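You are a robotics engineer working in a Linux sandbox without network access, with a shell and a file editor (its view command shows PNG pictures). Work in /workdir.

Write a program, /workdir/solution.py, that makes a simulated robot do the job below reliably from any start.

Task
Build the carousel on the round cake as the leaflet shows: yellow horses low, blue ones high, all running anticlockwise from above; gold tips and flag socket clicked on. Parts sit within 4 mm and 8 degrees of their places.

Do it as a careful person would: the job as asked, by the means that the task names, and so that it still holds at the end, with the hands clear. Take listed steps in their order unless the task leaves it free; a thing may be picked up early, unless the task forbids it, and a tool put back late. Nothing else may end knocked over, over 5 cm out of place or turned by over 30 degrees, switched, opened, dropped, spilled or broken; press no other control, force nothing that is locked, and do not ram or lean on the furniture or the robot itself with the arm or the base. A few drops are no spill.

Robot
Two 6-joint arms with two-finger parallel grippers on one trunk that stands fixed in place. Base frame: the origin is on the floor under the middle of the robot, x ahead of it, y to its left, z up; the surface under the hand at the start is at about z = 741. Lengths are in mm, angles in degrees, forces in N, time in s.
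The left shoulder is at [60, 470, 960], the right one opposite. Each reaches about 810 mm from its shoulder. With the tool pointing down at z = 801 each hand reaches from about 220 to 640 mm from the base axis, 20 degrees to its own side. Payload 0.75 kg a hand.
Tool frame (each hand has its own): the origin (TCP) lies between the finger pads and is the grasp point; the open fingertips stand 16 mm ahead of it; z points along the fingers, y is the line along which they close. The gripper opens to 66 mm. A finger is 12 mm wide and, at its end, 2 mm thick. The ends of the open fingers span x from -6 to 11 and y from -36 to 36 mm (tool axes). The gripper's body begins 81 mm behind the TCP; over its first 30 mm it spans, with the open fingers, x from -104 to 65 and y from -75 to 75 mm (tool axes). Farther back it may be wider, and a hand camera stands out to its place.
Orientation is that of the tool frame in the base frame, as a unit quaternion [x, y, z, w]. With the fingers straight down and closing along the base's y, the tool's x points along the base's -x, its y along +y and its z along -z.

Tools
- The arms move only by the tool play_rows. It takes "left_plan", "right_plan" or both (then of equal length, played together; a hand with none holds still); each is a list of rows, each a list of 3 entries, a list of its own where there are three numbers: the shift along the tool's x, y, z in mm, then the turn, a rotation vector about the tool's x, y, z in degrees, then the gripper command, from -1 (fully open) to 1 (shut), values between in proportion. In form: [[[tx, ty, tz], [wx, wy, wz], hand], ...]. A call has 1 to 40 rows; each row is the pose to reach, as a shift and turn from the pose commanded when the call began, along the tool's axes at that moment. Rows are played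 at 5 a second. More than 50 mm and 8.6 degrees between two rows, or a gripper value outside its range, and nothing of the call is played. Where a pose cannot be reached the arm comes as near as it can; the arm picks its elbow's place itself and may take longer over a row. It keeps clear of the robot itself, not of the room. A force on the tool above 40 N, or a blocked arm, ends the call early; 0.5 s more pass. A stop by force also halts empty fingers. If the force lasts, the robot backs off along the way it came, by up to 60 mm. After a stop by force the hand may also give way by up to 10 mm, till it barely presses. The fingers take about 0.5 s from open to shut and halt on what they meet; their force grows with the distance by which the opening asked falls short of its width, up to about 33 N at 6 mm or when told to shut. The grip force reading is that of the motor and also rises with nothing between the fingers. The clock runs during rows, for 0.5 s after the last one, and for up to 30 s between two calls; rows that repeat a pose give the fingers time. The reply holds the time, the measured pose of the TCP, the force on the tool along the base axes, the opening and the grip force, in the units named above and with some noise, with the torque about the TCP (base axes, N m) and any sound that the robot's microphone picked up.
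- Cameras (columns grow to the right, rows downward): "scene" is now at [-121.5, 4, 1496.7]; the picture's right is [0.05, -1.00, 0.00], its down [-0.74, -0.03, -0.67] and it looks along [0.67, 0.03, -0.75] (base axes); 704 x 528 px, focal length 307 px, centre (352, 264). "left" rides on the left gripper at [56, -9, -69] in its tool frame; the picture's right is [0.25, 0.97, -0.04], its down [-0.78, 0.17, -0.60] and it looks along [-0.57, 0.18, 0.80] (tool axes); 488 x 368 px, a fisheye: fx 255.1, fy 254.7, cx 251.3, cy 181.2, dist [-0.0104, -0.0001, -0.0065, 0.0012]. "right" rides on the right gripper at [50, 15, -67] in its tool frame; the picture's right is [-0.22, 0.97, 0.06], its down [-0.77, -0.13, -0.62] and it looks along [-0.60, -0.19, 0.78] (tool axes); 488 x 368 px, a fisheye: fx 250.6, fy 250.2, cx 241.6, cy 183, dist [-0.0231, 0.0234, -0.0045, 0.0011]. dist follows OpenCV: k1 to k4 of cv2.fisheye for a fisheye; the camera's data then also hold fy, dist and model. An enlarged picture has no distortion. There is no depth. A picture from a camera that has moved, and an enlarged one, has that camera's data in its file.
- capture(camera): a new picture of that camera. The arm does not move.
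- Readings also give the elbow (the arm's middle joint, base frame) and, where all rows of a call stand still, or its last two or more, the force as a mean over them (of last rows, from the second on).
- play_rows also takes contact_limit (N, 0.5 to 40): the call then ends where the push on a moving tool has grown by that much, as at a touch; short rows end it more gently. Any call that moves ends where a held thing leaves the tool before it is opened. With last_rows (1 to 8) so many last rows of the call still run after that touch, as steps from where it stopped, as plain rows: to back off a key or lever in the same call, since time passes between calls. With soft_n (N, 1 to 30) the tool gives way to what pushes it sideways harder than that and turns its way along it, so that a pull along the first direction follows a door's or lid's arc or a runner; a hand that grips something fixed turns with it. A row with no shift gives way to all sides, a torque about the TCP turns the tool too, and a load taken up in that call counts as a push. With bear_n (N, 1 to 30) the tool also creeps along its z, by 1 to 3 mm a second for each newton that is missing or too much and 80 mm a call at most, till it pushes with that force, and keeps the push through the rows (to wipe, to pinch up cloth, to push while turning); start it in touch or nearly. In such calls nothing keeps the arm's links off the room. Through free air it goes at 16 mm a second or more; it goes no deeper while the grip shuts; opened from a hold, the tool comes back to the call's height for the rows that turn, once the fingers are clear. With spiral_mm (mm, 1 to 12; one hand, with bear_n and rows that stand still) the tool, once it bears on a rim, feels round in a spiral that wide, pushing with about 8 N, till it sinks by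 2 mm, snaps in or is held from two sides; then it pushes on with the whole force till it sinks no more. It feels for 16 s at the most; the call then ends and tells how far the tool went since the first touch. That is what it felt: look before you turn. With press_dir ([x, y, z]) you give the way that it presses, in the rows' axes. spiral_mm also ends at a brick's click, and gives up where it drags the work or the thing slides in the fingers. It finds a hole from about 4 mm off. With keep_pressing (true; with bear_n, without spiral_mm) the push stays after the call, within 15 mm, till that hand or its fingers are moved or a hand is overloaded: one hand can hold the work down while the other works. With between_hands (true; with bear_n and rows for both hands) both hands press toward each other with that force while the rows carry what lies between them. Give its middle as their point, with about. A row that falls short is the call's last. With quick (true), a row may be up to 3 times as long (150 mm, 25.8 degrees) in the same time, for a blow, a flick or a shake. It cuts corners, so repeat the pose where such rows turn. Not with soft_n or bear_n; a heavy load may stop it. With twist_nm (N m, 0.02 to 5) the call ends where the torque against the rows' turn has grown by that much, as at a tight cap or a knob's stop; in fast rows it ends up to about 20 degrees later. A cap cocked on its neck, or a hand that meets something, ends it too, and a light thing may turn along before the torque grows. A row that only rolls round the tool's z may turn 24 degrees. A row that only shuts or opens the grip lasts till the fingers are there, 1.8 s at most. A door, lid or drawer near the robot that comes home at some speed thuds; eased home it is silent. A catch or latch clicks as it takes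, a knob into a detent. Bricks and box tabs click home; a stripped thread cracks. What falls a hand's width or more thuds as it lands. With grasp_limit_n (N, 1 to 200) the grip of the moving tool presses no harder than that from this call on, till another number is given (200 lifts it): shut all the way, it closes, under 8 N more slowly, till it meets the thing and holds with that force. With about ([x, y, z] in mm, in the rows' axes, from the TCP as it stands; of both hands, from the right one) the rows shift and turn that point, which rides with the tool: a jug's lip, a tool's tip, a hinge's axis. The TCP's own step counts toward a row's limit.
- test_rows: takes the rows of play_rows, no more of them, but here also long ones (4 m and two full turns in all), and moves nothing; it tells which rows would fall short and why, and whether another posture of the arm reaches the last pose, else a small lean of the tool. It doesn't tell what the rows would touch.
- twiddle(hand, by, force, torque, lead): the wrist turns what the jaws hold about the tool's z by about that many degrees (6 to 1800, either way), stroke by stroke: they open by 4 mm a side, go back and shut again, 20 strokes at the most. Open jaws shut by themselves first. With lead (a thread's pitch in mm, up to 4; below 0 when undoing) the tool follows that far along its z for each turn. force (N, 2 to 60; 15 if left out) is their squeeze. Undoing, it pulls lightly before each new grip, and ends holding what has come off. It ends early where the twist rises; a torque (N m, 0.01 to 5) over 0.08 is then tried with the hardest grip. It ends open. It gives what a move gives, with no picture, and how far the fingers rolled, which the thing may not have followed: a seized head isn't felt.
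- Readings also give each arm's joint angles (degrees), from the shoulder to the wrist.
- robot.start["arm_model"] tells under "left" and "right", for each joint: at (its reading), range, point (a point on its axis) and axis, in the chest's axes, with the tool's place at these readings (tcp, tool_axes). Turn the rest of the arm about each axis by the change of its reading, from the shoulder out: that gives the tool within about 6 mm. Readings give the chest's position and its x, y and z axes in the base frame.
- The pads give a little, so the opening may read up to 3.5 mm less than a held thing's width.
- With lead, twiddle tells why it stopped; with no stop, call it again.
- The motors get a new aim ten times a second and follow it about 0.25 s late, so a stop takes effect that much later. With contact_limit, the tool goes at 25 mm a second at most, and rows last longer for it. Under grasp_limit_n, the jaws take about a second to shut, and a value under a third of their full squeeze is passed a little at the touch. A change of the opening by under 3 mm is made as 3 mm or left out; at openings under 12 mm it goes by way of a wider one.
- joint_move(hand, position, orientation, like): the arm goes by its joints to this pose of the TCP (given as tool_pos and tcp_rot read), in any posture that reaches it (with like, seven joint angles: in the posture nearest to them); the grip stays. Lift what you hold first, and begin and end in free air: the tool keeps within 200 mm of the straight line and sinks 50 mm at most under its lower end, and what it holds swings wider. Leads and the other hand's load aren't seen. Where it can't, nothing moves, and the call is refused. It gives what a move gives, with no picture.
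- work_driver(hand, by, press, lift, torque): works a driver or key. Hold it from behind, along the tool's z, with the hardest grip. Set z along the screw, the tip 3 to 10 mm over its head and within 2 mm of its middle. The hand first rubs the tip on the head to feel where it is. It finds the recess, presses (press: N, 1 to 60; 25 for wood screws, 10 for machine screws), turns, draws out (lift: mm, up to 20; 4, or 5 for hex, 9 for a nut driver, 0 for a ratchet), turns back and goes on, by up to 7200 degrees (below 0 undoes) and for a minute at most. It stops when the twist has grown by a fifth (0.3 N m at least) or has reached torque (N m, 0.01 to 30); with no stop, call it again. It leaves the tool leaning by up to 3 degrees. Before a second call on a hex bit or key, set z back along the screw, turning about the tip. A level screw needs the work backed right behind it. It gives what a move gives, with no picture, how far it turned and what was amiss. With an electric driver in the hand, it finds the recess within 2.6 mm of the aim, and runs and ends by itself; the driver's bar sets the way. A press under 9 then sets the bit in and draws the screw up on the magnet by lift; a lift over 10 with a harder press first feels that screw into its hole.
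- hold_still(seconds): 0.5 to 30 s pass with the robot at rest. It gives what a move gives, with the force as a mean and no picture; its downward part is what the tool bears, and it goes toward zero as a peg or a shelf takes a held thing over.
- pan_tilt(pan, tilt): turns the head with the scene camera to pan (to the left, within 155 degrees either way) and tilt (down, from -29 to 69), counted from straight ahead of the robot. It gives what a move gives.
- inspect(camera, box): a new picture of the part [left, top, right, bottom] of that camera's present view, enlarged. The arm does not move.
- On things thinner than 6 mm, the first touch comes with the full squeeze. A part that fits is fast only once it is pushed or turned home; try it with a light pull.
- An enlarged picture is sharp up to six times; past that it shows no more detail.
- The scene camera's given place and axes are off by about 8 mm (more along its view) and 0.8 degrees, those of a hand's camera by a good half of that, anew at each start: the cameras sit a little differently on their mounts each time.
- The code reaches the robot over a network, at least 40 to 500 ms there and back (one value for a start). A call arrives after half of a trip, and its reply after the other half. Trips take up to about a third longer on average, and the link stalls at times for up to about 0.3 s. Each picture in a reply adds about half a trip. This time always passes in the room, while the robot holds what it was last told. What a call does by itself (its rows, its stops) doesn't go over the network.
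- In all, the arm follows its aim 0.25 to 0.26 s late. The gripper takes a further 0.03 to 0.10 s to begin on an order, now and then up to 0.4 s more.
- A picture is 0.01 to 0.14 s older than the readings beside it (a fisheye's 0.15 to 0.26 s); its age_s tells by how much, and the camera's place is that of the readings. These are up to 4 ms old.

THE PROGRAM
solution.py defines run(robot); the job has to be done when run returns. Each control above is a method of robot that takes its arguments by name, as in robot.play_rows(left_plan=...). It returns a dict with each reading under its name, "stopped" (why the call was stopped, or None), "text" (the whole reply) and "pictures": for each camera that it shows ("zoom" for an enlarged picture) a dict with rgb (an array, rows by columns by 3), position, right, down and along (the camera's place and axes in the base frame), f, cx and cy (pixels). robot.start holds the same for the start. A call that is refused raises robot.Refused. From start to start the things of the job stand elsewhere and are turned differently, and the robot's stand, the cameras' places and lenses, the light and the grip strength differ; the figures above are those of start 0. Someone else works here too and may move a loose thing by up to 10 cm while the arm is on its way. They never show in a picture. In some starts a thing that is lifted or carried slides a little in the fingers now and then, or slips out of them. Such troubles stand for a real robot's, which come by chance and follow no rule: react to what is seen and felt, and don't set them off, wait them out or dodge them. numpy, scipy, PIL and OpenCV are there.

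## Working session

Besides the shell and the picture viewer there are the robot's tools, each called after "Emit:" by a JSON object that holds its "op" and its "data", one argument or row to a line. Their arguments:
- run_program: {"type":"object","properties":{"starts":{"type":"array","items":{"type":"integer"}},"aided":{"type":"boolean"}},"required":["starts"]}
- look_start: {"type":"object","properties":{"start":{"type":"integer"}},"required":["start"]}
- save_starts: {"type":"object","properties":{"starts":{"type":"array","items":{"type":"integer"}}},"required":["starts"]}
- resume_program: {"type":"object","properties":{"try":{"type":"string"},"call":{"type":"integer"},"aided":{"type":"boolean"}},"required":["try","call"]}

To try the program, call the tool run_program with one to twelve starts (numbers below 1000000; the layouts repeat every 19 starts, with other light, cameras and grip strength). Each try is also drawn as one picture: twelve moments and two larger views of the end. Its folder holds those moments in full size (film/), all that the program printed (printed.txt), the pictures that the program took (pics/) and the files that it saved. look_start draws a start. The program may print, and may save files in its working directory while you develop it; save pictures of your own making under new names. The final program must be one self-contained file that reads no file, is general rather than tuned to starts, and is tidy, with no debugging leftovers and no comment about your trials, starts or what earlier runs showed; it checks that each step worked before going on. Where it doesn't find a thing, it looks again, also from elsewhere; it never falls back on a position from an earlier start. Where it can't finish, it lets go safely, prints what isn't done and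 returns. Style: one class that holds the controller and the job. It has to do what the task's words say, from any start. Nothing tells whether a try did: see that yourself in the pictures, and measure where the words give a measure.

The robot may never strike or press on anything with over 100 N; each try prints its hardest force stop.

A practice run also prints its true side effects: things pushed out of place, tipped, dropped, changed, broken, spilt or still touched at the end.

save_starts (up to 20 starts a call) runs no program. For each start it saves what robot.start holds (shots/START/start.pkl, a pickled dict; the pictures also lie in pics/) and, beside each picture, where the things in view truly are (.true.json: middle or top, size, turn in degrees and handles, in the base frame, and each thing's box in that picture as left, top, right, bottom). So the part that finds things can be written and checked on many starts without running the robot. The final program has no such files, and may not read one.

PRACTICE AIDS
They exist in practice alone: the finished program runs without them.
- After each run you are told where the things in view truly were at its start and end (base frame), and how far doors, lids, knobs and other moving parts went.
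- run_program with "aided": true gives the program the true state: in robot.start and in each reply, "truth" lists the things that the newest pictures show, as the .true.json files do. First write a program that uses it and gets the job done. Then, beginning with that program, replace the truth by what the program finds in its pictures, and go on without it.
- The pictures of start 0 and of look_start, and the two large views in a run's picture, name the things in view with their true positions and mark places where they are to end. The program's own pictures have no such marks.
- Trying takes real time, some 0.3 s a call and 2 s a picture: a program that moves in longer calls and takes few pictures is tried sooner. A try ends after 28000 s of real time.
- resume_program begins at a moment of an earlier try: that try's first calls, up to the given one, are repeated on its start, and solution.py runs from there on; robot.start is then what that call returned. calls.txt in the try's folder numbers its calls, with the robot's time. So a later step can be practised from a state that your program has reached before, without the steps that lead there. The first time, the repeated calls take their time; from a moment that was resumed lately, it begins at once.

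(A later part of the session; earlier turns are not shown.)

```bash
cd /workdir; cat src/o_survey.py; cat dev/sm.py; grep -n -B6 -A6 "lose tip" runs/041_start72/debug.txt | cut -c1-150 | head -90
```

```text
    # ------------------------------------------------------------ finding the loose parts

    def new_part(self, kind, T, mouth=None):
        """A loose part; mouth is that of the hole which it stands in."""
        return Record(kind=kind, pieces=self.shapes[kind], T=T, mouth=mouth, seated=False, tumbled=False, askew=False)

    def middle(self, part):
        return apply(part.T, self.middles[part.kind])

    def points_of(self, part):
        return apply(part.T, self.skins[part.kind])

    def lose(self, part):
        self.parts = without(self.parts, part)
        self.lost.append(part)

    def looseness(self, part, slack=1):
        """How a part may be off: it has play in its seat, it leans in its hole or on something, or it is shifted on its floor."""
        yaw = 1.5 if part.kind == "canopy" else 0 if is_upright(part.T) and is_round(part.kind) else 12 if part.kind == "flag" else 6
        if part.seated:
            pivot = shift(*part.T[:2, 3], max(part.T[2, 3], self.cake.T[2, 3] - 15))
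            return freedom([part], pivot, (0.8, 0.8, 2 * slack), (1.5, 1.5, yaw * slack))
        if part.mouth is not None:
            return freedom([part], part.mouth, (1.2, 1.2, 0.4), (2.5, 2.5, yaw))
        if part.askew:
            return freedom([part], shift(*self.middle(part)), 2, slack * 100 / self.height(part.kind))
        return freedom([part], shift(*self.middle(part)), (1.5 * slack, 1.5 * slack, 0.2), (0, 0, yaw * slack))

    def map_ground(self):
        """Maps the floors that parts can rest on, and the ground: all fixed things that the hands keep off."""
        discs = [Record(T=part.T, pieces=part.pieces[:1]) for part in self.parts if part.kind == "canopy" and part.seated]
        self.floor = height_map([*self.boards, self.cake, *discs], self.table)
        self.levels = [self.top_of(thing)[2] for thing in (*discs, self.cake, self.boards[0])]
        backdrop = height_map([self.backdrop], 0)
        backdrop[cv2.dilate(height_map([*self.boards, self.cake], 0), np.ones((41, 41))) > 0] = 0
        fixed = [Record(T=np.eye(4), pieces=STAND_SHAPE + SIDES_SHAPE), *self.boards, self.cake]
        self.ground = height_map(fixed, np.maximum(backdrop, self.table))

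    def floor_behind(self, view, pixel):
        """The height of the floor under a thing that is seen at this pixel; None if that is out of bounds."""
        for level in self.levels + [self.table]:
            cell = tuple(cells_of(on_level(view, pixel, level + 10)))
            if self.floor[cell] > level - 3:
                return level if self.ground[cell] < level + 20 else None

    def find_boards(self):
        """Finds the two wooden boards and enters them, with their pegs, in the map of the ground."""
        level = self.table + BOARD_HEIGHT * self.scale
        wide = make_view(self.robot.capture(camera="scene")["pictures"]["scene"], self.scene_camera, self.balance["scene"])
        boards, pegs = [], []
        for side, peg_places in zip((1, -1), BOARD_PEGS):
            places = patch(400, 4) + [470, self.cake.T[1, 3] + 320 * side, level]
            tones = sample(wide.tones, project(wide, places))
            wood = np.maximum(share_of("wood", tones), share_of("pink", tones))
            guesses = []
            for yaw in range(-48, 50, 3):
                beyond = (abs(apply(turn("z", -yaw), patch(210, 4))[..., :2]) - BOARD_SHAPE[0].points[:, :2].max(0) * self.scale).max(2)
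                response = cv2.filter2D(wood, -1, np.float32(beyond < 0) * 2 - (beyond < 20))[45:-45, 45:-45]
                guesses.append((response.max(), yaw, places[45:-45, 45:-45].reshape(-1, 3)[response.argmax()]))
            _, yaw, place = max(guesses, key=lambda guess: guess[0])
            board = Record(T=shift(*place) @ turn("z", yaw), pieces=resized(BOARD_SHAPE, self.scale))
            view = self.shoot(None, apply(board.T, board.pieces[0].points), 30)
            traces, _ = fit_outlines([(view, board)], [freedom([board], board.T, (8, 8, 0.1), (0, 0, 2.5))], [self.cake, *self.parts])
            board.quality = traces[0].quality
            require(board.quality > 0.4, "a board with parts was not found")
            boards.append(board)
            pegs += [Record(T=board.T @ shift(x * self.scale, y * self.scale), pieces=[lathe("wood", (2.3, 0), (2.3, height))])
                     for x, y, height in peg_places]
        self.boards, self.pegs = boards, pegs
        self.map_ground()

    def holes(self):
        """For every hole in the boards, the kind of part that it is for and the pose of its mouth."""
        return [(kind, board.T @ shift(x * self.scale, y * self.scale))
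                for board, holes in zip(self.boards, BOARD_HOLES) for kind, x, y in holes]

    def rests(self, kind, lying, yaw_step):
        """The ways in which a part may rest on a floor at height zero."""
        if kind in (("canopy",) if lying else STICKS):
            return []
        falls = [turn("x", angle) for angle in ([0] if not lying else [90] if is_round(kind) else [90, -90])]
        falls += [turn("y", angle) for angle in HORSE_TUMBLES if lying and "horse" in kind]
        turns = [turn("z", yaw) @ fall for yaw in range(0, 1 if is_round(kind) and not lying else 360, yaw_step) for fall in falls]
        return [shift(z=-apply(T, self.skins[kind])[:, 2].min()) @ T for T in turns]

    def turn_canopy(self, view, canopy):
        """Turns the canopy's model so that its four holes lie on the dark spots, and its x axis on a white stripe."""
        def tones_at(radius, z, angles):
            return sample(view.tones, project(view, apply(canopy.T, circle(radius, z, angles) * self.scale)))

        brightness = np.median(tones_at(POLE_CIRCLE, CANOPY_DISC, np.arange(360).reshape(4, 90))[..., 2], 0)
        yaw = np.argmin(ndimage.uniform_filter1d(brightness, 7, mode="wrap"))
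        pinkness = share_of("pink", tones_at(36, 13.0, yaw + np.arange(0, 360, 30).reshape(6, 2))).mean(0)
        canopy.T = canopy.T @ turn("z", yaw + 90 * np.argmin(pinkness))

    def spot_in_hole(self, view, kind, mouth):
        best = None
        for yaw in range(0, 1 if is_round(kind) else 360, 45):
            part = self.new_part(kind, mouth @ shift(z=-BOARD_HOLE_DEPTH * self.scale) @ turn("z", yaw), mouth)
            self.bear_out(view, part, 1)
            if part.quality > (best.quality if best else 0.55):
                best = part
        return best

    def guesses(self, view, kind, lying):
        """Rough poses for a kind of part, one for each blot of its colour that no known part explains."""
        colour = next((piece.colour for piece in self.shapes[kind] if piece.colour in HUES), "pink")
        share = np.float32(np.max([share_of(c, view.tones) for c in {colour, NEIGHBOUR_HUES.get(colour, colour)}], 0))
        if HUES[colour][0] < -45:
            wood = np.minimum(cv2.medianBlur(np.uint8(share * 255), 101) / np.float32(255), 0.55)
            share = np.clip((share - wood) / (1 - wood), 0, 1)
        for known in self.parts:
            share *= 1 - cv2.dilate(silhouette(view, known, lambda piece: 1), np.ones((3, 3), np.uint8))
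        if kind == "column":
            stripe_gap = 16 * view.f / norm(view.T[:3, 3] - on_level(view, view.centre, self.table))
            share = cv2.morphologyEx(share, cv2.MORPH_CLOSE, np.ones([int(stripe_gap) | 1] * 2))
        _, _, stats, centres = cv2.connectedComponentsWithStats(np.uint8(cv2.blur(share, (5, 5)) > 0.4))
        rests = self.rests(kind, lying, 4 if kind in ("pole", "column") else 10)
        for (*_, width, height, area), centre in sorted(zip(stats[1:], centres[1:]), key=lambda blot: -blot[0][4])[:10]:
            floor = self.floor_behind(view, centre)
            if area < 40 or floor is None or not rests:
                continue
            options = []
            for rest in rests:
                offset = apply(rest, self.middles[kind])
                part = self.new_part(kind, shift(*on_level(view, centre, floor + offset[2]) - offset) @ rest)
                part.likeness, moved = best_overlay(view, share, part, colour, int(max(width, height) / 2) + 4)
                part.T, part.tumbled = shift(*on_level(view, centre + moved, floor + offset[2]) - offset) @ rest, lying
                options.append(part)
            # The colour does not always tell how a part is turned.
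            bar = max(0.4, max(part.likeness for part in options) - 0.1)
            for _ in range(3):
                part = max(options, key=lambda option: option.likeness, default=None)
                if part and part.likeness > bar:
                    options = [option for option in options if norm(difference(option.T, part.T)[3:]) > 60]
                    yield part

    def doubts(self, part):
        """How often a part was looked for in vain at this place; an empty hole in the wood may deceive too."""
        in_vain = sum(lost.kind == part.kind and norm(self.middle(lost) - self.middle(part)) < 6 for lost in self.lost)
        return in_vain + any(norm((mouth - part.T)[:2, 3]) < 9 for _, mouth in self.holes())

    def bear_out(self, view, part, slack):
        for _ in range(1 + (part.kind == "canopy" or part.askew)):
            if part.kind == "canopy":
                self.turn_canopy(view, part)
            part.quality = fit_outlines([(view, part)], [self.looseness(part, slack)], [self.cake, *self.boards, *self.parts])[0][0].quality

    def spot(self, view, kind, also_lying):
        """The guesses whose outlines are borne out, each with its merit."""
        guesses = [part for lying in range(1 + also_lying) for part in self.guesses(view, kind, lying)]
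        for part in guesses:
            part.merit = part.likeness + 0.05 * is_upright(part.T) - 0.12 * self.doubts(part)
            if kind in LOOKALIKES:
                hue = np.median(bearing(view.tones[silhouette(view, part, lambda piece: 1) > 0].T))
                part.merit -= np.interp(hue, *LOOKALIKES[kind])
        guesses = sorted(guesses, key=lambda part: -part.merit)[:(self.missing(kind) + 3) * (1 + 2 * also_lying)]
        for part in list(guesses):
            self.bear_out(view, part, 1)
            if also_lying and 0.4 < part.quality < 0.85:
                tilted = Record(**{**vars(part), "askew": True})
                self.bear_out(view, tilted, 3)
                guesses += [tilted] * int(tilted.quality > max(part.quality + 0.12, 0.75))
        for part in guesses:
            part.merit += part.quality / 2 - 0.05 * part.askew
        return [part for part in guesses if part.quality > 0.55]

    def adopt(self, candidates, most_doubts):
        """Takes the best candidates for the parts that are missing."""
        for part in sorted(candidates, key=lambda candidate: -candidate.merit):
            is_new = all(norm(self.middle(part) - self.middle(known)) > 14 for known in self.parts)
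            if is_new and self.missing(part.kind) and self.doubts(part) <= most_doubts:
                self.parts.append(part)

    def measure_cake(self, rough):
        """The cake's pose near a rough one, and how many of its marks bear that out."""
        view = self.shoot(None, rough[:3, 3] + 20 * UP, 150)
        points, pixels = find_marks(view, rough, self.scale)

        def moved(step):
            return nudged(rough, np.r_[step[:2], 0, 0, 0, step[2]])

        def misfit(step):
            return project(view, apply(moved(step), points * self.scale)) - pixels

        step = least_squares(lambda s: np.r_[3 * misfit(s).ravel(), s / 10], np.zeros(3), loss="soft_l1").x
        return Record(T=moved(step), count=np.sum(norm(misfit(step), axis=1) < 1))

    def follow_cake(self):
        """Looks whether the cake has been shifted; what stands on it and the seats go along."""
        found = self.measure_cake(self.cake.T)
        if found.count < 7:
            rough = seek_marks(self.shoot(None, self.cake.T[:3, 3], 240), self.cake.T, self.scale)
            found = max(found, self.measure_cake(rough), key=lambda cake: cake.count)
        require(found.count >= 5, "the cake is not where it was")
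        motion = found.T @ inv(self.cake.T)
        riders = [seat.part for seat in self.seats if seat.part] + [seat.guide.part for seat in self.seats[:5]]
        for thing in [self.cake, *self.seats, *riders]:
            thing.T = motion @ thing.T
        self.map_ground()

    def missing(self, kind):
        return KIT[kind] - sum(part.kind == kind for part in self.parts)

    def loose(self, kind):
        return [part for part in self.parts if part.kind == kind and not part.seated]

    def view_boards(self):
        return [self.shoot(None, apply(board.T, np.r_[board.pieces[0].points, [(110, 0, 130)]]), 20) for board in self.boards]

    def survey(self):
        """Checks that the boards and the loose parts are where they were, and looks there for those that are missing."""
        views = self.view_boards()
        if any(trace_outline(view, board, [self.cake, *self.parts], [], False).quality < 0.7 * board.quality
               for view, board in zip(views, self.boards)):
            self.find_boards()
            views = self.view_boards()
        for part in [part for part in self.parts if not part.seated]:
            points = self.points_of(part)
            view = next((view for view in views if in_picture(view, project(view, points)).all()), None) or self.shoot(None, points, 60)
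            trace = fit_outlines([(view, part)], [self.looseness(part)], [self.cake, *self.boards, *self.parts])[0][0]
            if trace.quality < 0.45 and trace.count >= 12:
                self.lose(part)
        for kind, mouth in self.holes():
            if self.missing(kind) and all(norm((part.T - mouth)[:2, 3]) > 8 for part in self.parts):
                self.parts += filter(None, [self.spot_in_hole(views[kind != "pole"], kind, mouth)])
        for kind in filter(self.missing, [*KIT, *KIT]):
            strayed = any(part.kind == kind for part in self.lost)
            self.adopt([part for view in views for part in self.spot(view, kind, strayed) if part.merit > 1 or not strayed], 0)

    def search(self, kind):
        """Looks for missing parts all over the table: with the head and then, if none is at hand, with the hands."""
        middle = np.r_[self.cake.T[:2, 3], self.table + 30]
        last = next((np.r_[part.T[:2, 3], middle[2]] for part in self.lost[::-1] if part.kind == kind), middle)
        places = sorted((middle + (x, y, 0) for x, y in product((-90, 90), range(-500, 501, 200))), key=lambda place: norm(place - last))
        candidates = [part for place in [last, *places] for part in self.spot(self.shoot(None, place, 150), kind, True)]
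        self.adopt(candidates, 1)
        if not self.loose(kind):
            self.find_boards()
            self.survey()
        for place in places:
            arm = self.arms[int(place[1] < 0)]
            post = None if self.loose(kind) else self.lookout(arm, place, 100, (), 56)
            if post is not None:
                self.open_to(arm, 66)
                self.travel(arm, post)
                seen = self.spot(self.shoot(arm, place, 140), kind, True)
                self.adopt([part for part in seen if norm(self.middle(part) - place) < 170], 1)
                self.clear_hands()
        if not self.loose(kind):
            self.adopt(candidates, np.inf)
# several runs: sm.py scale cols run:calls ...
from w import *
ims=[]
for a in sys.argv[3:]:
    run,sel=a.split(':')
    for k in fits(run,eval('['+sel+']')):
        vs,pairs,fr,ot,kw=refit(k); tr=fit_outlines(pairs,fr,ot,**kw)[0]; print(run,k['n'],[(getattr(t.body,'kind','?'),t.count,round(float(t.quality),2)) for t in tr])
        for v in vs:
            im=np.ascontiguousarray(upright(v,draw(v,tr))); im=cv2.resize(im,(488,488*im.shape[0]//im.shape[1])); cv2.putText(im,f"{run} {k['n']}",(5,20),0,.7,(255,0,255),2); ims.append(im)
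grid(ims,cols=int(sys.argv[2]),scale=float(sys.argv[1]))
182-  j 774 [ -0.8  -0.1 -45.6] [0.1 0.2] [0.9 0.9 0.9 0.  1.  1. ] [ 1.1  0.   0.7  0.1 -0.4 -0. ] g0.7
183-  end 779 [-0.2 -0.1 -0.2  0.4  0.   0.1] [0.9 0.9] ([574.0, 4.0, 937.0], 0, 82.0, [916.0, 959.0])
184-CHECKPOINT canopy 779 1413.4
185-  vb 1.03 1.09
186-== 786 tip right cost 1.5 tilt 44 at [ 400. -265.  774.] cpu 2.5
187-  p 789 [ 400.4 -265.5  774.2] [-0.1  0.1  0.6 -0.   0.  -0. ] [0.9]
188:lose tip [ 400. -265.  774.] look_at_part
189-spot tip [ 401. -264.  782.] up 0.0 like 0.64 q 0.90 merit 1.09
190-tip: the tip is not where it was seen
191-  vb 1.03 1.09
192-== 800 tip right cost 1.6 tilt 50 at [ 407. -221.  774.] cpu 2.3
193-  p 803 [ 408.  -220.9  774.2] [-0.4 -0.   1.2 -0.1  0.  -0. ] [0.97]
194-  p 807 [ 408.6 -221.6  774.2] [-0.6  0.3  1.5 -0.1  0.  -0. ] [0.9]
--
199-  SOUND 829 heard: snap
200-  press 830 True 4,3,4@52.5 -8,-7,4@49.5 -2,-3,9@47.8 -5,-5,9@45.9 3,5,12@41.8 0,-1,0@43.4
201-  end 834 [ 0.1 -0.5  0.6  1.5  1.5 -0. ] [0.9 0.8] []
202-CHECKPOINT tip 834 1514.0
203-  vb 1.03 1.09
204-== 841 tip right cost 5.8 tilt 50 at [ 398. -259.  782.] cpu 14.5
205:lose tip [ 400. -257.  782.] look_at_part
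206-  cand tip [ 399. -266.  774.] up 1.0 like 0.75 q 0.86 merit 1.11
207-  cand tip [ 403. -274.  782.] up 0.0 like 0.65 q 0.67 merit 0.86
208-  cand tip [ 409. -267.  782.] up 0.0 like 0.64 q 0.64 merit 0.84
209-tip: the tip is not where it was seen
210-  vb 1.03 1.09
211-  cand tip [ 400. -265.  774.] up 1.0 like 0.72 q 0.98 merit 1.02
--
279-  cand tip [ 400. -266.  774.] up 1.0 like 0.75 q 0.82 merit 0.97
280-  cand tip [ 403. -261.  782.] up 0.0 like 0.71 q 0.83 merit 0.88
281-  cand tip [ 395. -272.  782.] up 0.0 like 0.70 q 0.75 merit 0.84
282-  cand tip [ 393. -263.  782.] up 0.0 like 0.64 q 0.59 merit 0.70
283-search tip missing 0 cpu 5.5
284-== 1022 tip right cost 5.8 tilt 55 at [ 466. -235.  782.] cpu 0.4
285:lose tip [ 466. -235.  782.] look_at_part
286-  cand tip [ 462. -224.  774.] up 1.0 like 0.57 q 0.96 merit 0.51
287-  cand tip [ 461. -233.  782.] up 0.0 like 0.49 q 0.61 merit 0.25
288-tip: the tip is not where it was seen
289-  vb 1.0 1.0
290-  cand tip [ 400. -265.  774.] up 1.0 like 0.72 q 0.98 merit 1.02
291-  cand tip [ 400. -265.  774.] up 1.0 like 0.72 q 0.98 merit 1.02
--
302-  cand tip [ 400. -266.  774.] up 1.0 like 0.74 q 0.83 merit 0.96
303-  cand tip [ 403. -261.  782.] up 0.0 like 0.70 q 0.79 merit 0.85
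304-  cand tip [ 396. -272.  782.] up 0.0 like 0.69 q 0.75 merit 0.83
305-  cand tip [ 408. -267.  782.] up 0.0 like 0.64 q 0.72 merit 0.76
306-search tip missing 0 cpu 4.6
307-== 1054 tip right cost 5.9 tilt 60 at [ 466. -235.  782.] cpu 0.4
308:lose tip [ 466. -235.  782.] look_at_part
309-  cand tip [ 463. -225.  774.] up 1.0 like 0.57 q 0.93 merit 0.33
310-tip: the tip is not where it was seen
311-  vb 1.0 1.0
312-  cand tip [ 400. -265.  774.] up 1.0 like 0.72 q 0.98 merit 1.02
313-  cand tip [ 400. -265.  774.] up 1.0 like 0.72 q 0.98 merit 1.02
314- survey 1063 {'tip': 1} cpu 0.9
--
328-spot tip [ 460. -224.  778.] up 1.0 like 0.49 q 0.91 merit 0.18
329-  cand tip [ 462. -216.  782.] up 0.0 like 0.48 q 0.64 merit 0.16
330-  cand tip [ 460. -224.  787.] up -0.9 like 0.44 q 0.95 merit 0.15
331-  cand tip [ 463. -225.  774.] up 1.0 like 0.49 q 0.61 merit 0.08
332-search tip missing 0 cpu 5.6
333-== 1090 tip right cost 2.2 tilt 66 at [ 460. -224.  778.] cpu 0.7
334:lose tip [ 460. -224.  778.] look_at_part
335-spot tip [ 401. -268.  782.] up 0.0 like 0.78 q 0.98 merit 1.27
336-  cand tip [ 400. -264.  774.] up 1.0 like 0.64 q 1.00 merit 0.95
337-  cand tip [ 399. -256.  782.] up 0.0 like 0.68 q 0.96 merit 0.92
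338-tip: the tip is not where it was seen
339-  vb 1.0 1.0
340-== 1099 tip right cost 6.7 tilt 50 at [ 398. -271.  782.] cpu 0.4
341:lose tip [ 400. -273.  782.] look_at_part
342-  cand tip [ 399. -263.  774.] up 1.0 like 0.67 q 0.94 merit 0.94
343-  cand tip [ 396. -255.  782.] up 0.0 like 0.59 q 0.67 merit 0.68
344-tip: the tip is not where it was seen
345-  vb 1.0 1.0
346- survey 1107 {'tip': 1} cpu 0.9
347-  cand tip [ 400. -265.  774.] up 1.0 like 0.73 q 1.00 merit 0.92
```

```bash
cd /workdir; cat dev/w.py; ls runs/041_start72/fit_07[89]*; cd dev; python sm.py 1 2 041_start72:789,793
```

```text
import os; os.environ["OMP_NUM_THREADS"]=os.environ["OPENBLAS_NUM_THREADS"]="1"
import sys,glob,pickle,cv2,time
from PIL import Image
_s=''.join(open(f).read() for f in sorted(glob.glob('/workdir/src/[a-y]_*.py'))); open('/workdir/tmp/all.py','w').write(_s); exec(compile(_s,'/workdir/tmp/all.py','exec'))
if os.path.exists('/workdir/tmp/a.png') and not os.environ.get('KEEP'):
    try: os.remove('/workdir/tmp/a.png')
    except OSError: pass
np.set_printoptions(precision=2,suppress=True,linewidth=200)
def load(run): return pickle.load(open(sorted(glob.glob(f'/workdir/runs/{run}/log.pkl'))[-1],'rb'))
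def old(s): return load(('009' if s<29 else '010')+f'_start{s}')
def pic(r): return list(r['pictures'].values())[0]
def thing(r,name): return [t for t in r['truth'] if name in t['name']]
def grid(ims,out='/workdir/tmp/a.png',cols=3,scale=1.0):
    ims=[Image.fromarray(np.uint8(np.clip(i,0,255))).convert('RGB') for i in ims]
    w=max(i.width for i in ims);h=max(i.height for i in ims)
    M=Image.new('RGB',(w*cols,h*((len(ims)+cols-1)//cols)))
    for k,i in enumerate(ims): M.paste(i,((k%cols)*w,(k//cols)*h))
    if scale!=1: M=M.resize((int(M.width*scale),int(M.height*scale)),Image.LANCZOS)
    M.save(out)
def qread(r,h):
    q=np.delete(r[h+'_joint angles'],2)*JOINT_SIGN[h]
    T=pose(Rotation.from_quat(r[h+'_tcp_rot']).as_matrix(),r[h+'_tool_pos'])
    W=np.array([1/.3]*3+[1/.07]*3); J=jacobian(h,q)*W[:,None]
    return q+np.linalg.solve(J.T@J+np.eye(6)/.035**2,J.T@(W*difference(T,tool_pose(h,q))))
def draw(view,traces,k=1,gain=None):
    im=view.rgb*(gain or 150/np.percentile(view.rgb,80)); im=cv2.resize(np.uint8(np.clip(im,0,255)),None,fx=k,fy=k,interpolation=cv2.INTER_CUBIC)
    for t in traces:
        if t.view is not view or not len(t.points): continue
        px=project(view,apply(t.body.T,t.points))
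        for p,w in zip(px,getattr(t,'weights',np.zeros(len(px)))): cv2.circle(im,tuple(np.int32(((p+.5)*k-.5)*8)),6,(0,255,0) if w>.5 else (255,0,0),-1,cv2.LINE_AA,3)
    return im
def sdist(view,T,pieces,px,Tc=None):
    ds=[]
    for p in pieces:
        c=project(view,apply(T,p.points),Tc); l=cv2.convexHull(c.astype(np.float32),returnPoints=False)[:,0]
        n=unit((c[np.roll(l,-1)]-c[l])[:,::-1]*[1,-1]); ds.append((px@n.T-np.sum(n*c[l],1)).max(1))
    return np.min(ds,0)
def edge_px(t):
    px=project(t.view,apply(t.body.T,t.points)); return (px-misfit_of(t)[:,None]*t.normals)[t.weights>.5]
def plot(series,w=1400,h=170,tick=.5):
    im=np.full((h,w,3),255,np.uint8); lo=min(np.min(s) for s in series); hi=max(np.max(s) for s in series)+1e-6
    Y=lambda v:h-5-(np.array(v)-lo)/(hi-lo)*(h-10)
    for g in np.arange(np.ceil(lo/tick)*tick,hi,tick): im[int(Y(g))]=215; cv2.putText(im,f'{g:.1f}',(0,int(Y(g))),0,.35,(0,0,0))
    for s,c in zip(series,[(0,0,0),(0,0,255),(255,90,90),(0,160,0)]):
        P=np.int32(np.c_[np.linspace(30,w-5,len(s)),Y(s)]); cv2.polylines(im,[P],False,c,1,cv2.LINE_AA)
        for p in P: cv2.circle(im,tuple(p),2,c,-1)
    im[-1]=0; return im
def rect(v,T,xs,zs,k,facing=True,y=0,tick=5,gain=None):
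    if facing:
        e=apply(inv(T),v.T[:3,3]); T=T@turn('z',bearing(e)+90)
    X,Z=np.meshgrid(np.arange(xs[0],xs[1],1/k),np.arange(zs[1],zs[0],-1/k))
    im=sample(v.rgb,project(v,apply(T,np.dstack([X,0*X+y,Z])))); im=np.uint8(np.clip(im*(gain or 170/np.percentile(im,85)),0,255)); o=im.copy()
    for g in range(-200,200,tick):
        u=int(round((g-xs[0])*k)); w=int(round((zs[1]-g)*k))
        if 0<=u<im.shape[1]: o[::3,u]=(0,255,255); cv2.putText(o,str(g),(u+1,10),0,.35,(0,0,255))
        if 0<=w<im.shape[0]: o[w,::3]=(0,255,255); cv2.putText(o,str(g),(0,w-1),0,.35,(0,0,255))
    return o
def refit(k):
    pairs,fr,ot,kw=pickle.loads(k['blob']); vs=list({id(v):v for v,_ in pairs}.values())
    for v in vs: n=make_view(dict(v.raw,rgb=cv2.imdecode(v.raw['jpg'],1)) if 'jpg' in v.raw else v.raw,v.T,v.balance); v.rgb,v.tones=n.rgb,n.tones
    return vs,pairs,fr,ot,kw
def upright(v,im): return np.rot90(im,2) if v.T[2,1]>0 else im
def rdir(run): return sorted(glob.glob(f'/workdir/runs/*{run}' if 'start' in str(run) else f'/workdir/runs/*_start{run}'))[-1]
def fits(run,sel):
    for n in sel:
        f=f'{rdir(run)}/fit_{n:04d}.pkl'
        if os.path.exists(f): yield pickle.load(open(f,'rb'))
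def load(run): return pickle.load(open(rdir(run)+'/log.pkl','rb'))
def state(run,n):
    c=Carousel.__new__(Carousel); c.__dict__.update(pickle.load(open(f'{rdir(run)}/state_{n}.pkl','rb'))); return c
import json
def P(f):
    j=json.load(open(f+'.json')); j['rgb']=np.array(Image.open(f+'.png').convert('RGB')); return j
def zooms(run):
    d=rdir(run); ns=[int(l.split()[0]) for l in open(d+'/calls.txt') if 'inspect' in l]
    fs=sorted(glob.glob(d+'/pics/*_zoom.png'),key=lambda f:int(f.split('/')[-1].split('_')[0])); return dict(zip(ns[-len(fs):],[f[:-4] for f in fs]))
def states(run): return sorted(int(f.split('_')[-1][:-4]) for f in glob.glob(rdir(run)+'/state_*'))
runs/041_start72/fit_0789.pkl
runs/041_start72/fit_0793.pkl
041_start72 789 [('tip', 123, 0.9)]
041_start72 793 [('tip', 117, 0.67)]
```

```bash
cd /workdir; cat src/d_fit.py
```

```text
# ---------------------------------------------------------------- fitting shapes to the outlines in pictures

# Hue (the bearing of the first two tones), its spread, and the saturations at which a colour begins and is certain.
HUES = {"gold": (-82, 17, 0.25, 1.0), "yellow": (-84, 8, 0.2, 0.9), "orange": (-60, 6, 0.35, 1.1), "wood": (-62, 6, 0.08, 0.4),
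        "red": (-12, 8, 0.3, 0.9), "pink": (24, 10, 0.08, 0.45), "purple": (57, 8, 0.15, 0.55), "blue": (140, 8, 0.1, 0.45)}
NEIGHBOUR_HUES = {"gold": "orange", "orange": "gold"}
NEAREST_SIGHT = 25


def share_of(colour, tones):
    """From 0 to 1: how surely these tones are of that colour."""
    hue, spread, begins, certain = HUES[colour]
    c, s = np.cos(np.radians(hue)), np.sin(np.radians(hue))
    along, across = c * tones[..., 0] + s * tones[..., 1], c * tones[..., 1] - s * tones[..., 0]
    tint = along - 2.5 * np.maximum(abs(across) - 0.08 - np.radians(spread) * along, 0)
    if colour == "pink":  # Glaring light bleaches it.
        tint = tint * np.interp(tones[..., 2], (5.35, 5.52), (1, 3))
    return np.clip((tint - begins) / (certain - begins), 0, 1)


def crossed(piece, eye, points, margin, beyond):
    """Which lines from the eye to the points (or on past them) run through the piece, grown by the margin."""
    height = piece.planes[:, :3] @ eye + piece.planes[:, 3] - margin
    slope = (points - eye) @ piece.planes[:, :3].T + 1e-9
    t = -height / slope
    enters, leaves = np.where(slope < 0, t, 0).max(1), np.where(slope > 0, t, np.inf).min(1)
    return np.maximum(enters, NEAREST_SIGHT / norm(points - eye, axis=1)) < np.minimum(leaves, np.inf if beyond else 1)


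def hidden(eye, points, bodies, margin=0.7):
    covered = np.zeros(len(points), bool)
    for body in bodies:
        back = inv(body.T)
        for piece in body.pieces:
            if piece.planes is not None:
                covered |= crossed(piece, apply(back, eye), apply(back, points), margin, False)
    return covered


def outline(view, body, others):
    """The visible points of a body's outline (in its own frame), their outward normals and their colours."""
    eye = apply(inv(body.T), view.T[:3, 3])
    spacing = np.clip(0.6 * view.f / norm(eye), 2.5, 6)
    found = []
    for piece in body.pieces:
        corners = project(view, apply(body.T, piece.points))
        loop = cv2.convexHull(corners.astype(np.float32), returnPoints=False)[:, 0]
        sides = corners[np.roll(loop, -1)] - corners[loop]
        ends = np.r_[0, np.cumsum(norm(sides, axis=1) + 1e-6)]
        side, t = np.divmod(np.interp(np.arange(0, ends[-1], spacing), ends, np.arange(len(ends))), 1)
        side = side.astype(int)
        points = piece.points[loop[side]] * (1 - t[:, None]) + piece.points[np.roll(loop, -1)[side]] * t[:, None]
        seen = in_picture(view, project(view, apply(body.T, points)), 4)
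        is_bore = piece.planes is None
        if is_bore:
            seen &= unit(eye - points)[:, 2] > 0.2
        for other in body.pieces:
            if other is not piece and other.planes is not None:
                seen[seen] = ~crossed(other, eye, points[seen], -0.7 if is_bore else 0.3, not is_bore)
        found.append((points[seen], unit(sides[side[seen], ::-1] * [1, -1]), np.full(seen.sum(), piece.colour)))
    points, normals, colours = (np.concatenate(column) for column in zip(*found))
    places = apply(body.T, points)
    # The body's foot shows against what it stands on.
    places[:, 2] = np.maximum(places[:, 2], min(apply(body.T, piece.points)[:, 2].min() for piece in body.pieces) + 1.5)
    seen = ~hidden(view.T[:3, 3], places, without(others, body))
    return points[seen], normals[seen], colours[seen]


def edge_scores(view, pixels, normals, colours, reach, depths):
    """Along each normal, from -reach to reach: how much each pixel looks like the edge, and the bare gradient.

    The colours are compared at so many pixels from the edge, on either side."""
    lines = pixels[:, None] + np.arange(-reach - 10, reach + 11)[:, None] * normals[:, None]
    rgb = np.mean([sample(view.rgb, lines + k * normals[:, None, ::-1] * [1, -1]) for k in (-1.2, 0, 1.2)], 0)
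    gradient = norm(np.gradient(rgb, axis=1) / ndimage.maximum_filter1d(rgb, 9, axis=1), axis=2)[:, 10:-10]
    tones = tones_of(ndimage.uniform_filter1d(rgb, 3, axis=1))
    fits = np.zeros_like(gradient)
    for colour, depth in product(set(colours), depths):
        mine = colours == colour
        a, b = tones[mine, 10 - depth:-10 - depth], tones[mine, 10 + depth:depth - 10]
        if colour in ("dark", "glossy"):
            fit = np.maximum((b[..., 2] - a[..., 2]) / 0.3, 0.7 * (colour == "glossy"))
        elif colour in HUES:
            fit = (share_of(colour, a) - share_of(colour, b)) / 0.25
        else:
            fit = np.clip(2 - norm(a[..., :2], axis=2) / 0.25, 0, 1) * np.clip(0.8 + a[..., 2] - b[..., 2], 0.75, 1)
            if colour == "striped":
                fit = np.maximum(fit, (share_of("pink", a) - share_of("pink", b)) / 0.25)
        fits[mine] = np.maximum(fits[mine], np.clip(fit, 0, 1) if depth == depths[0] else np.clip(fit, 0.22, 0.6))
    return fits * gradient ** 2 / (gradient ** 2 + 0.06 ** 2), gradient


def freedom(things, pivot, mm, degrees):
    """The things may be off, all together, by about so much along and about the pivot's axes."""
    return Record(things=things, pivot=pivot, spread=np.r_[np.broadcast_to(mm, 3), np.broadcast_to(degrees, 3)])


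def sensitivity(trace, freedoms):
    """How many pixels each outline point moves outward for one spread of each freedom."""
    view = trace.view
    world = apply(trace.body.T, trace.points)
    X = apply(inv(view.T), world)
    pull = np.c_[trace.normals, -np.sum(trace.normals * X[:, :2], 1) / X[:, 2]] * view.f / X[:, 2:] @ view.T[:3, :3].T
    columns = []
    for free in freedoms:
        sign = any(thing is trace.body for thing in free.things) - any(thing is view for thing in free.things)
        axes = free.pivot[:3, :3]
        columns.append(sign * free.spread * np.c_[pull @ axes, np.radians(np.cross(world - free.pivot[:3, 3], pull)) @ axes])
    return np.hstack(columns)


def best_displacement(scores, J):
    """Searches, coarse to fine, for the motion of the outline that lays it best on the scored edges."""
    rng = np.random.default_rng(0)
    U, size, _ = np.linalg.svd(J, full_matrices=False)
    # The few points that alone tell of a motion, like the end of a rod, are heard more often.
    leverage = U ** 2 @ (size > 5) + 1 / len(U)
    chosen = np.searchsorted(np.cumsum(leverage), (np.arange(160) + 0.5) / 160 * leverage.sum())
    modes, scores = (U * size)[chosen, :6], scores[chosen]
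    reach, rows = scores.shape[1] // 2, np.arange(len(scores))

    def costs(tries, blur):
        """A short outline fits by chance in many places, so it is held nearer to where it is expected."""
        field = ndimage.gaussian_filter1d(ndimage.maximum_filter1d(scores, 2 * int(blur) + 1, axis=1), blur, axis=1)
        field[:, [0, -1]] = 0
        columns = np.clip(np.rint(tries @ modes.T).astype(int) + reach, 0, 2 * reach)
        return max(0.004, 0.3 / len(J)) * np.sum(tries ** 2, 1) - field[rows, columns].mean(1)

    def search(spread, counts):
        best, root = np.zeros(6), spread * np.eye(6)
        for count in counts:
            tries = best + np.r_[np.zeros((1, 6)), rng.standard_normal((count, 6))] @ root.T
            elite = tries[np.argsort(costs(tries, max(0.8, 0.22 * np.sqrt(np.mean(np.sum((modes @ root) ** 2, 1))))))[:30]]
            best, root = elite[0], np.linalg.cholesky(1.3 * np.cov(elite.T) + 1e-6 * np.eye(6))
        return best

    finds = np.array([search(1.3, (3000, 1500, 800, 500, 400, 400)), search(0.5, (600, 400, 400))])
    return (U * size)[:, :6] @ finds[costs(finds, 1.0).argmin()]


def trace_outline(view, body, others, freedoms, search):
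    """Pairs a body's outline with the edges of a picture: near by, or after a search through its freedoms."""
    points, normals, colours = outline(view, body, others)
    trace = Record(view=view, body=body, points=points, normals=normals, count=len(points), weights=np.zeros(len(points)), quality=0.0)
    if len(points) < 12:
        return trace
    pixels = project(view, apply(body.T, points))
    pixels_per_mm = view.f / np.mean(apply(inv(view.T) @ body.T, points)[:, 2])
    trace.noise = np.hypot(0.35, 0.08 * pixels_per_mm)
    window = 1.2 + 1.5 * trace.noise
    J = sensitivity(trace, freedoms) if search else np.zeros((1, 1))
    reach = int(min(3 * norm(J, axis=1).max() + 2 * window + 2, 160))
    scores, gradient = edge_scores(view, pixels, normals, colours, reach, [2] + [depth for depth in (5, 9) if depth < 1.5 * pixels_per_mm])
    expected = best_displacement(scores, J) if search else np.zeros(len(points))
    scores = scores * (gradient == ndimage.maximum_filter1d(gradient, 3, axis=1))
    scores = scores * np.exp(-0.5 * ((np.arange(-reach, reach + 1) - expected[:, None]) / window) ** 2)
    edge = np.clip(np.argmax(scores * np.sqrt(gradient), 1), 1, 2 * reach - 1)
    trace.weights = np.clip(scores[np.arange(len(edge)), edge] / 0.25 - 0.4, 0, 1)
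    trace.levels = np.sum(pixels * normals, 1) + edge - reach + crest(gradient, edge)
    trace.quality = trace.weights.mean()
    return trace


def misfit_of(trace):
    return np.sum(project(trace.view, apply(trace.body.T, trace.points)) * trace.normals, 1) - trace.levels


def fit_outlines(pairs, freedoms, others, enough=0.4):
    """Moves bodies and views within their freedoms until the outlines of the (view, body) pairs lie on edges.

    Gives the traces, each with its quality from 0 to 1, and the covariance of the freedoms in spreads."""
    origins = [(thing, thing.T) for free in freedoms for thing in free.things]
    x = np.zeros(6 * len(freedoms))
    for search in (True, False, False):
        traces = [trace_outline(view, body, others, freedoms, search) for view, body in pairs]
        for tolerance in (100, 4, 2) if search else (2, 1.5):
            information, slope = np.eye(len(x)), x.copy()
            for trace in traces:
                if trace.quality > enough:
                    misfit, J = misfit_of(trace), sensitivity(trace, freedoms)
                    weights = trace.weights / (1 + (misfit / (tolerance * trace.noise)) ** 2)
                    weights = weights / trace.noise ** 2 / max(1, trace.count / 40)
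                    # The whole outline may be seen a little too wide or too narrow.
                    weighted = J * weights[:, None] - np.outer(weights, weights @ J) / (weights.sum() + 2 / trace.noise ** 2)
                    information += weighted.T @ J
                    slope += weighted.T @ misfit
            x -= np.linalg.solve(information, slope)
            for thing, T in origins:
                thing.T = T
            for free, step in zip(freedoms, x.reshape(-1, 6)):
                for thing in free.things:
                    thing.T = free.pivot @ nudged(np.eye(4), step * free.spread) @ inv(free.pivot) @ thing.T
    return traces, inv(information)


def silhouette(view, body, shade):
    """The body painted into an empty picture; shade(piece) gives each piece's value."""
    image = np.zeros(view.size[::-1], np.float32)
    for piece in body.pieces:
        corners = cv2.convexHull(np.float32(project(view, apply(body.T, piece.points))))
        cv2.fillConvexPoly(image, np.int32(np.clip(corners, -1e4, 1e4) * 8), float(shade(piece)), shift=3)
    return image


def best_overlay(view, share, body, colour, reach):
    """The shift in pixels at which the painted body is most like the map of a colour, and how like it is."""
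    support = cv2.dilate(silhouette(view, body, lambda piece: 1), np.ones((9, 9), np.uint8))
    x, y, width, height = cv2.boundingRect(np.uint8(support))
    if min(width, height) < 10:
        return 0.0, np.zeros(2)
    painted = silhouette(view, body, lambda piece: {colour: 1, "striped": 0.4, "dark": 0.6}.get(piece.colour, 0))
    weights = support[y:y + height, x:x + width] / support.sum()
    painted = painted[y:y + height, x:x + width] - np.sum(painted * support) / support.sum()
    window = np.pad(share, reach)[y:y + height + 2 * reach, x:x + width + 2 * reach]
    both, mean, square = (cv2.matchTemplate(a, b, cv2.TM_CCORR)
                          for a, b in ((window, weights * painted), (window, weights), (window ** 2, weights)))
    likeness = both / np.sqrt(np.sum(weights * painted ** 2) * (square - mean ** 2 + 0.02) + 1e-9)
    _, best, _, place = cv2.minMaxLoc(likeness)
    return best, np.array(place) - reach
```

View /workdir/tmp/a.png

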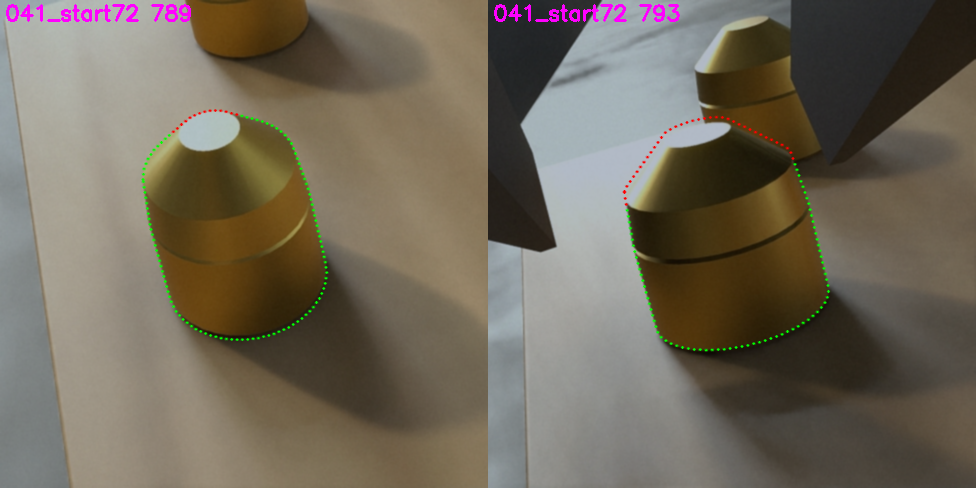

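```bash
cd /workdir/runs; grep -H "^[0-9]* spot" 03[4-9]*/notes.txt 04*/notes.txt | awk '{m=$NF; if (m<1.0) print}' | cut -c1-130 | head -50; grep -H "^[0-9]* spot" 03[4-9]*/notes.txt 04*/notes.txt | wc -l; grep -n "LOOKALIKES" ../src/c_shapes.py; grep -n -B3 "^LOOKALIKES" ../src/*.py | cut -c1-220
```

```text
035_start121/notes.txt:474 spot short spacer [366. 353. 757.] up 1.0 like 0.46 q 0.77 merit 0.90
040_start67/notes.txt:404 spot short spacer [551. 411. 775.] up 1.0 like 0.57 q 0.71 merit 0.97
041_start72/notes.txt:1088 spot tip [ 460. -224.  778.] up 1.0 like 0.49 q 0.91 merit 0.18
041_start72/notes.txt:1174 spot tip [ 400. -265.  774.] up 1.0 like 0.73 q 1.00 merit 0.92
22
102:LOOKALIKES = {"short spacer": ((-75, -64), (0.6, 0)), "tip": ((-67, -56), (0, 0.6))}
../src/c_shapes.py-99-KIT = {"column": 1, "canopy": 1, "pole": 4, "flag": 1, "blue horse": 2, "yellow horse": 2, "socket": 1,
../src/c_shapes.py-100-       "tall spacer": 2, "short spacer": 2, "tip": 4}
../src/c_shapes.py-101-# These two are much alike from afar; hues, and how much they speak against each.
../src/c_shapes.py:102:LOOKALIKES = {"short spacer": ((-75, -64), (0.6, 0)), "tip": ((-67, -56), (0, 0.6))}
```

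```bash
cd /workdir/runs; sed -n 1,12p 041_start77/debug.txt | cut -c1-250; grep -n -A28 "== 3[12][0-9] short" 041_start77/debug.txt | cut -c1-140 | head -50; cd ../dev; python sm.py 0.7 3 041_start77:323,331,339
```

```text
FORCED flag hand-over
 mount left 0.97 [-3.  -0.8 -3.2 -0.3  0.   0.2] cpu 2.0
 mount right 0.98 [-1.7 -1.3 -6.5  0.2  0.5  0.1] cpu 2.3
 calib 23 0.9855704585957081 [array([ 0.6,  0.3, -0.6]), array([ 0.4, -0.1, -0.1])] {'scene': array([0.98, 1.  , 0.87]), 'right': array([0.95, 1.  , 0.91]), 'left': array([0.99, 1.  , 0.87])}
 boards 106 [(array([510., 207.]), np.float64(0.94)), (array([ 482., -347.]), np.float64(0.89))]
CHECKPOINT ready 106 140.9
  vb 0.99 1.0
 survey 113 {'tip': 2} cpu 2.1
== 113 column right cost 1.5 tilt 38 at [ 468. -253.  739.] cpu 0.7
  p 116 [ 467.6 -253.   739.2] [ 0.3  0.1 -0.3  0.  -0.1 -0. ] [1.]
  p 120 [ 467.9 -252.   739. ] [ 0.2 -0.5  0.8 -0.1 -0.  -0. ] [0.99]
 took 124 25.1 [-1.3  0.1 -0.4  0.2  0.6 -0.2] [0.98]
64:== 320 short spacer right cost 1.7 tilt 38 at [ 366. -367.  758.] cpu 1.8
65-lose short spacer [ 366. -367.  758.] look_at_part
66-spot short spacer [ 362. -371.  766.] up 0.0 like 0.72 q 0.78 merit 1.10
67-  cand short spacer [ 369. -359.  766.] up 0.0 like 0.71 q 0.78 merit 1.09
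68-short spacer: the short spacer is not where it was seen
69-  vb 1.05 1.11
70- survey 329 {'tip': 2} cpu 0.6
71:== 329 short spacer right cost 1.8 tilt 44 at [ 392. -331.  758.] cpu 1.8
72-lose short spacer [ 392. -331.  758.] look_at_part
73-spot short spacer [ 398. -326.  766.] up 0.0 like 0.72 q 0.76 merit 1.09
74-  cand short spacer [ 386. -329.  766.] up 0.0 like 0.73 q 0.71 merit 1.08
75-short spacer: the short spacer is not where it was seen
76-  vb 1.05 1.11
77- survey 337 {'tip': 2} cpu 0.6
78-== 337 short spacer right cost 6.6 tilt 66 at [ 398. -330.  766.] cpu 1.5
79-lose short spacer [ 385. -329.  766.] look_at_part
80-  cand short spacer [ 392. -332.  758.] up 1.0 like 0.55 q 0.56 merit 0.70
81-short spacer: the short spacer is not where it was seen
82-  vb 1.04 1.11
83-spot short spacer [560. 237. 758.] up 1.0 like 0.55 q 0.93 merit 1.07
84-  cand short spacer [516. 142. 758.] up 1.0 like 0.56 q 0.89 merit 1.05
85-  cand short spacer [ 387. -335.  766.] up 0.0 like 0.76 q 0.96 merit 1.01
86-spot tip [ 392. -331.  758.] up 1.0 like 0.77 q 1.00 merit 1.00
87- survey 345 {'tip': 1} cpu 1.4
88-== 345 short spacer right cost 5.8 tilt 50 at [ 361. -372.  766.] cpu 1.8
89-lose short spacer [ 368. -360.  766.] look_at_part
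90-  cand short spacer [ 361. -369.  766.] up 0.0 like 0.63 q 0.58 merit 0.80
91-  cand short spacer [ 374. -367.  766.] up 0.0 like 0.64 q 0.57 merit 0.80
92-short spacer: the short spacer is not where it was seen
93-  vb 1.04 1.11
94-spot short spacer [516. 142. 758.] up 1.0 like 0.56 q 0.94 merit 1.08
95-  cand short spacer [ 369. -361.  766.] up 0.0 like 0.78 q 0.98 merit 1.03
96-  cand short spacer [ 361. -371.  766.] up 0.0 like 0.78 q 0.98 merit 1.03
97-  cand short spacer [508. 140. 766.] up 0.0 like 0.56 q 0.93 merit 1.03
98-spot tip [ 366. -367.  758.] up 1.0 like 0.78 q 1.00 merit 1.04
99-== 353 short spacer left cost 2.1 tilt 32 at [516. 142. 758.] cpu 6.4
041_start77 323 [('short spacer', 168, 0.22)]
041_start77 331 [('short spacer', 169, 0.34)]
041_start77 339 [('short spacer', 109, 0.04)]
```

```bash
cd /workdir; ls runs | sed 's/_start.*//' | uniq -c | tr '\n' ' '; ls runs/041_start77/pics | sed -n '150,156p'; grep -l "survey\|view_boards" dev/*.py; df -h /workdir | tail -1; sed -n 105,116p runs/041_start77/calls.txt | cut -c1-150
```

```text
      1 002       1 003       1 004       2 005       1 006       1 007       1 008      10 009       9 010       2 011       1 012       1 013       1 014       1 015       1 016       1 017       1 018       1 019       1 020       1 021       1 022       1 023       1 024       1 025       1 026       4 027       6 028       8 031       4 032      10 033       1 034      12 035       1 036       1 037       1 038       1 039      12 040      12 041 1080_zoom.png
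1085_zoom.json
1085_zoom.png
1089_zoom.json
1089_zoom.png
1092_zoom.json
1092_zoom.png
dev/dbg.py
dev/k10.py
dev/k11.py
dev/k21.py
dev/k9.py
dev/q7.py
dev/q8.py
dev/t10.py
dev/t12.py
dev/t9.py
dev/x3.py
dev/x4.py
dev/x6.py
/dev/vda        252G   29G   53G  35% /
105 143.9 s inspect
106 144.1 s inspect
107 145.6 s play_rows
108 146.4 s joint_move
109 147.6 s play_rows
110 148.4 s joint_move
111 148.5 s inspect
112 148.6 s inspect
113 148.7 s inspect
114 153.0 s play_rows
115 158.3 s play_rows
116 158.4 s inspect
```

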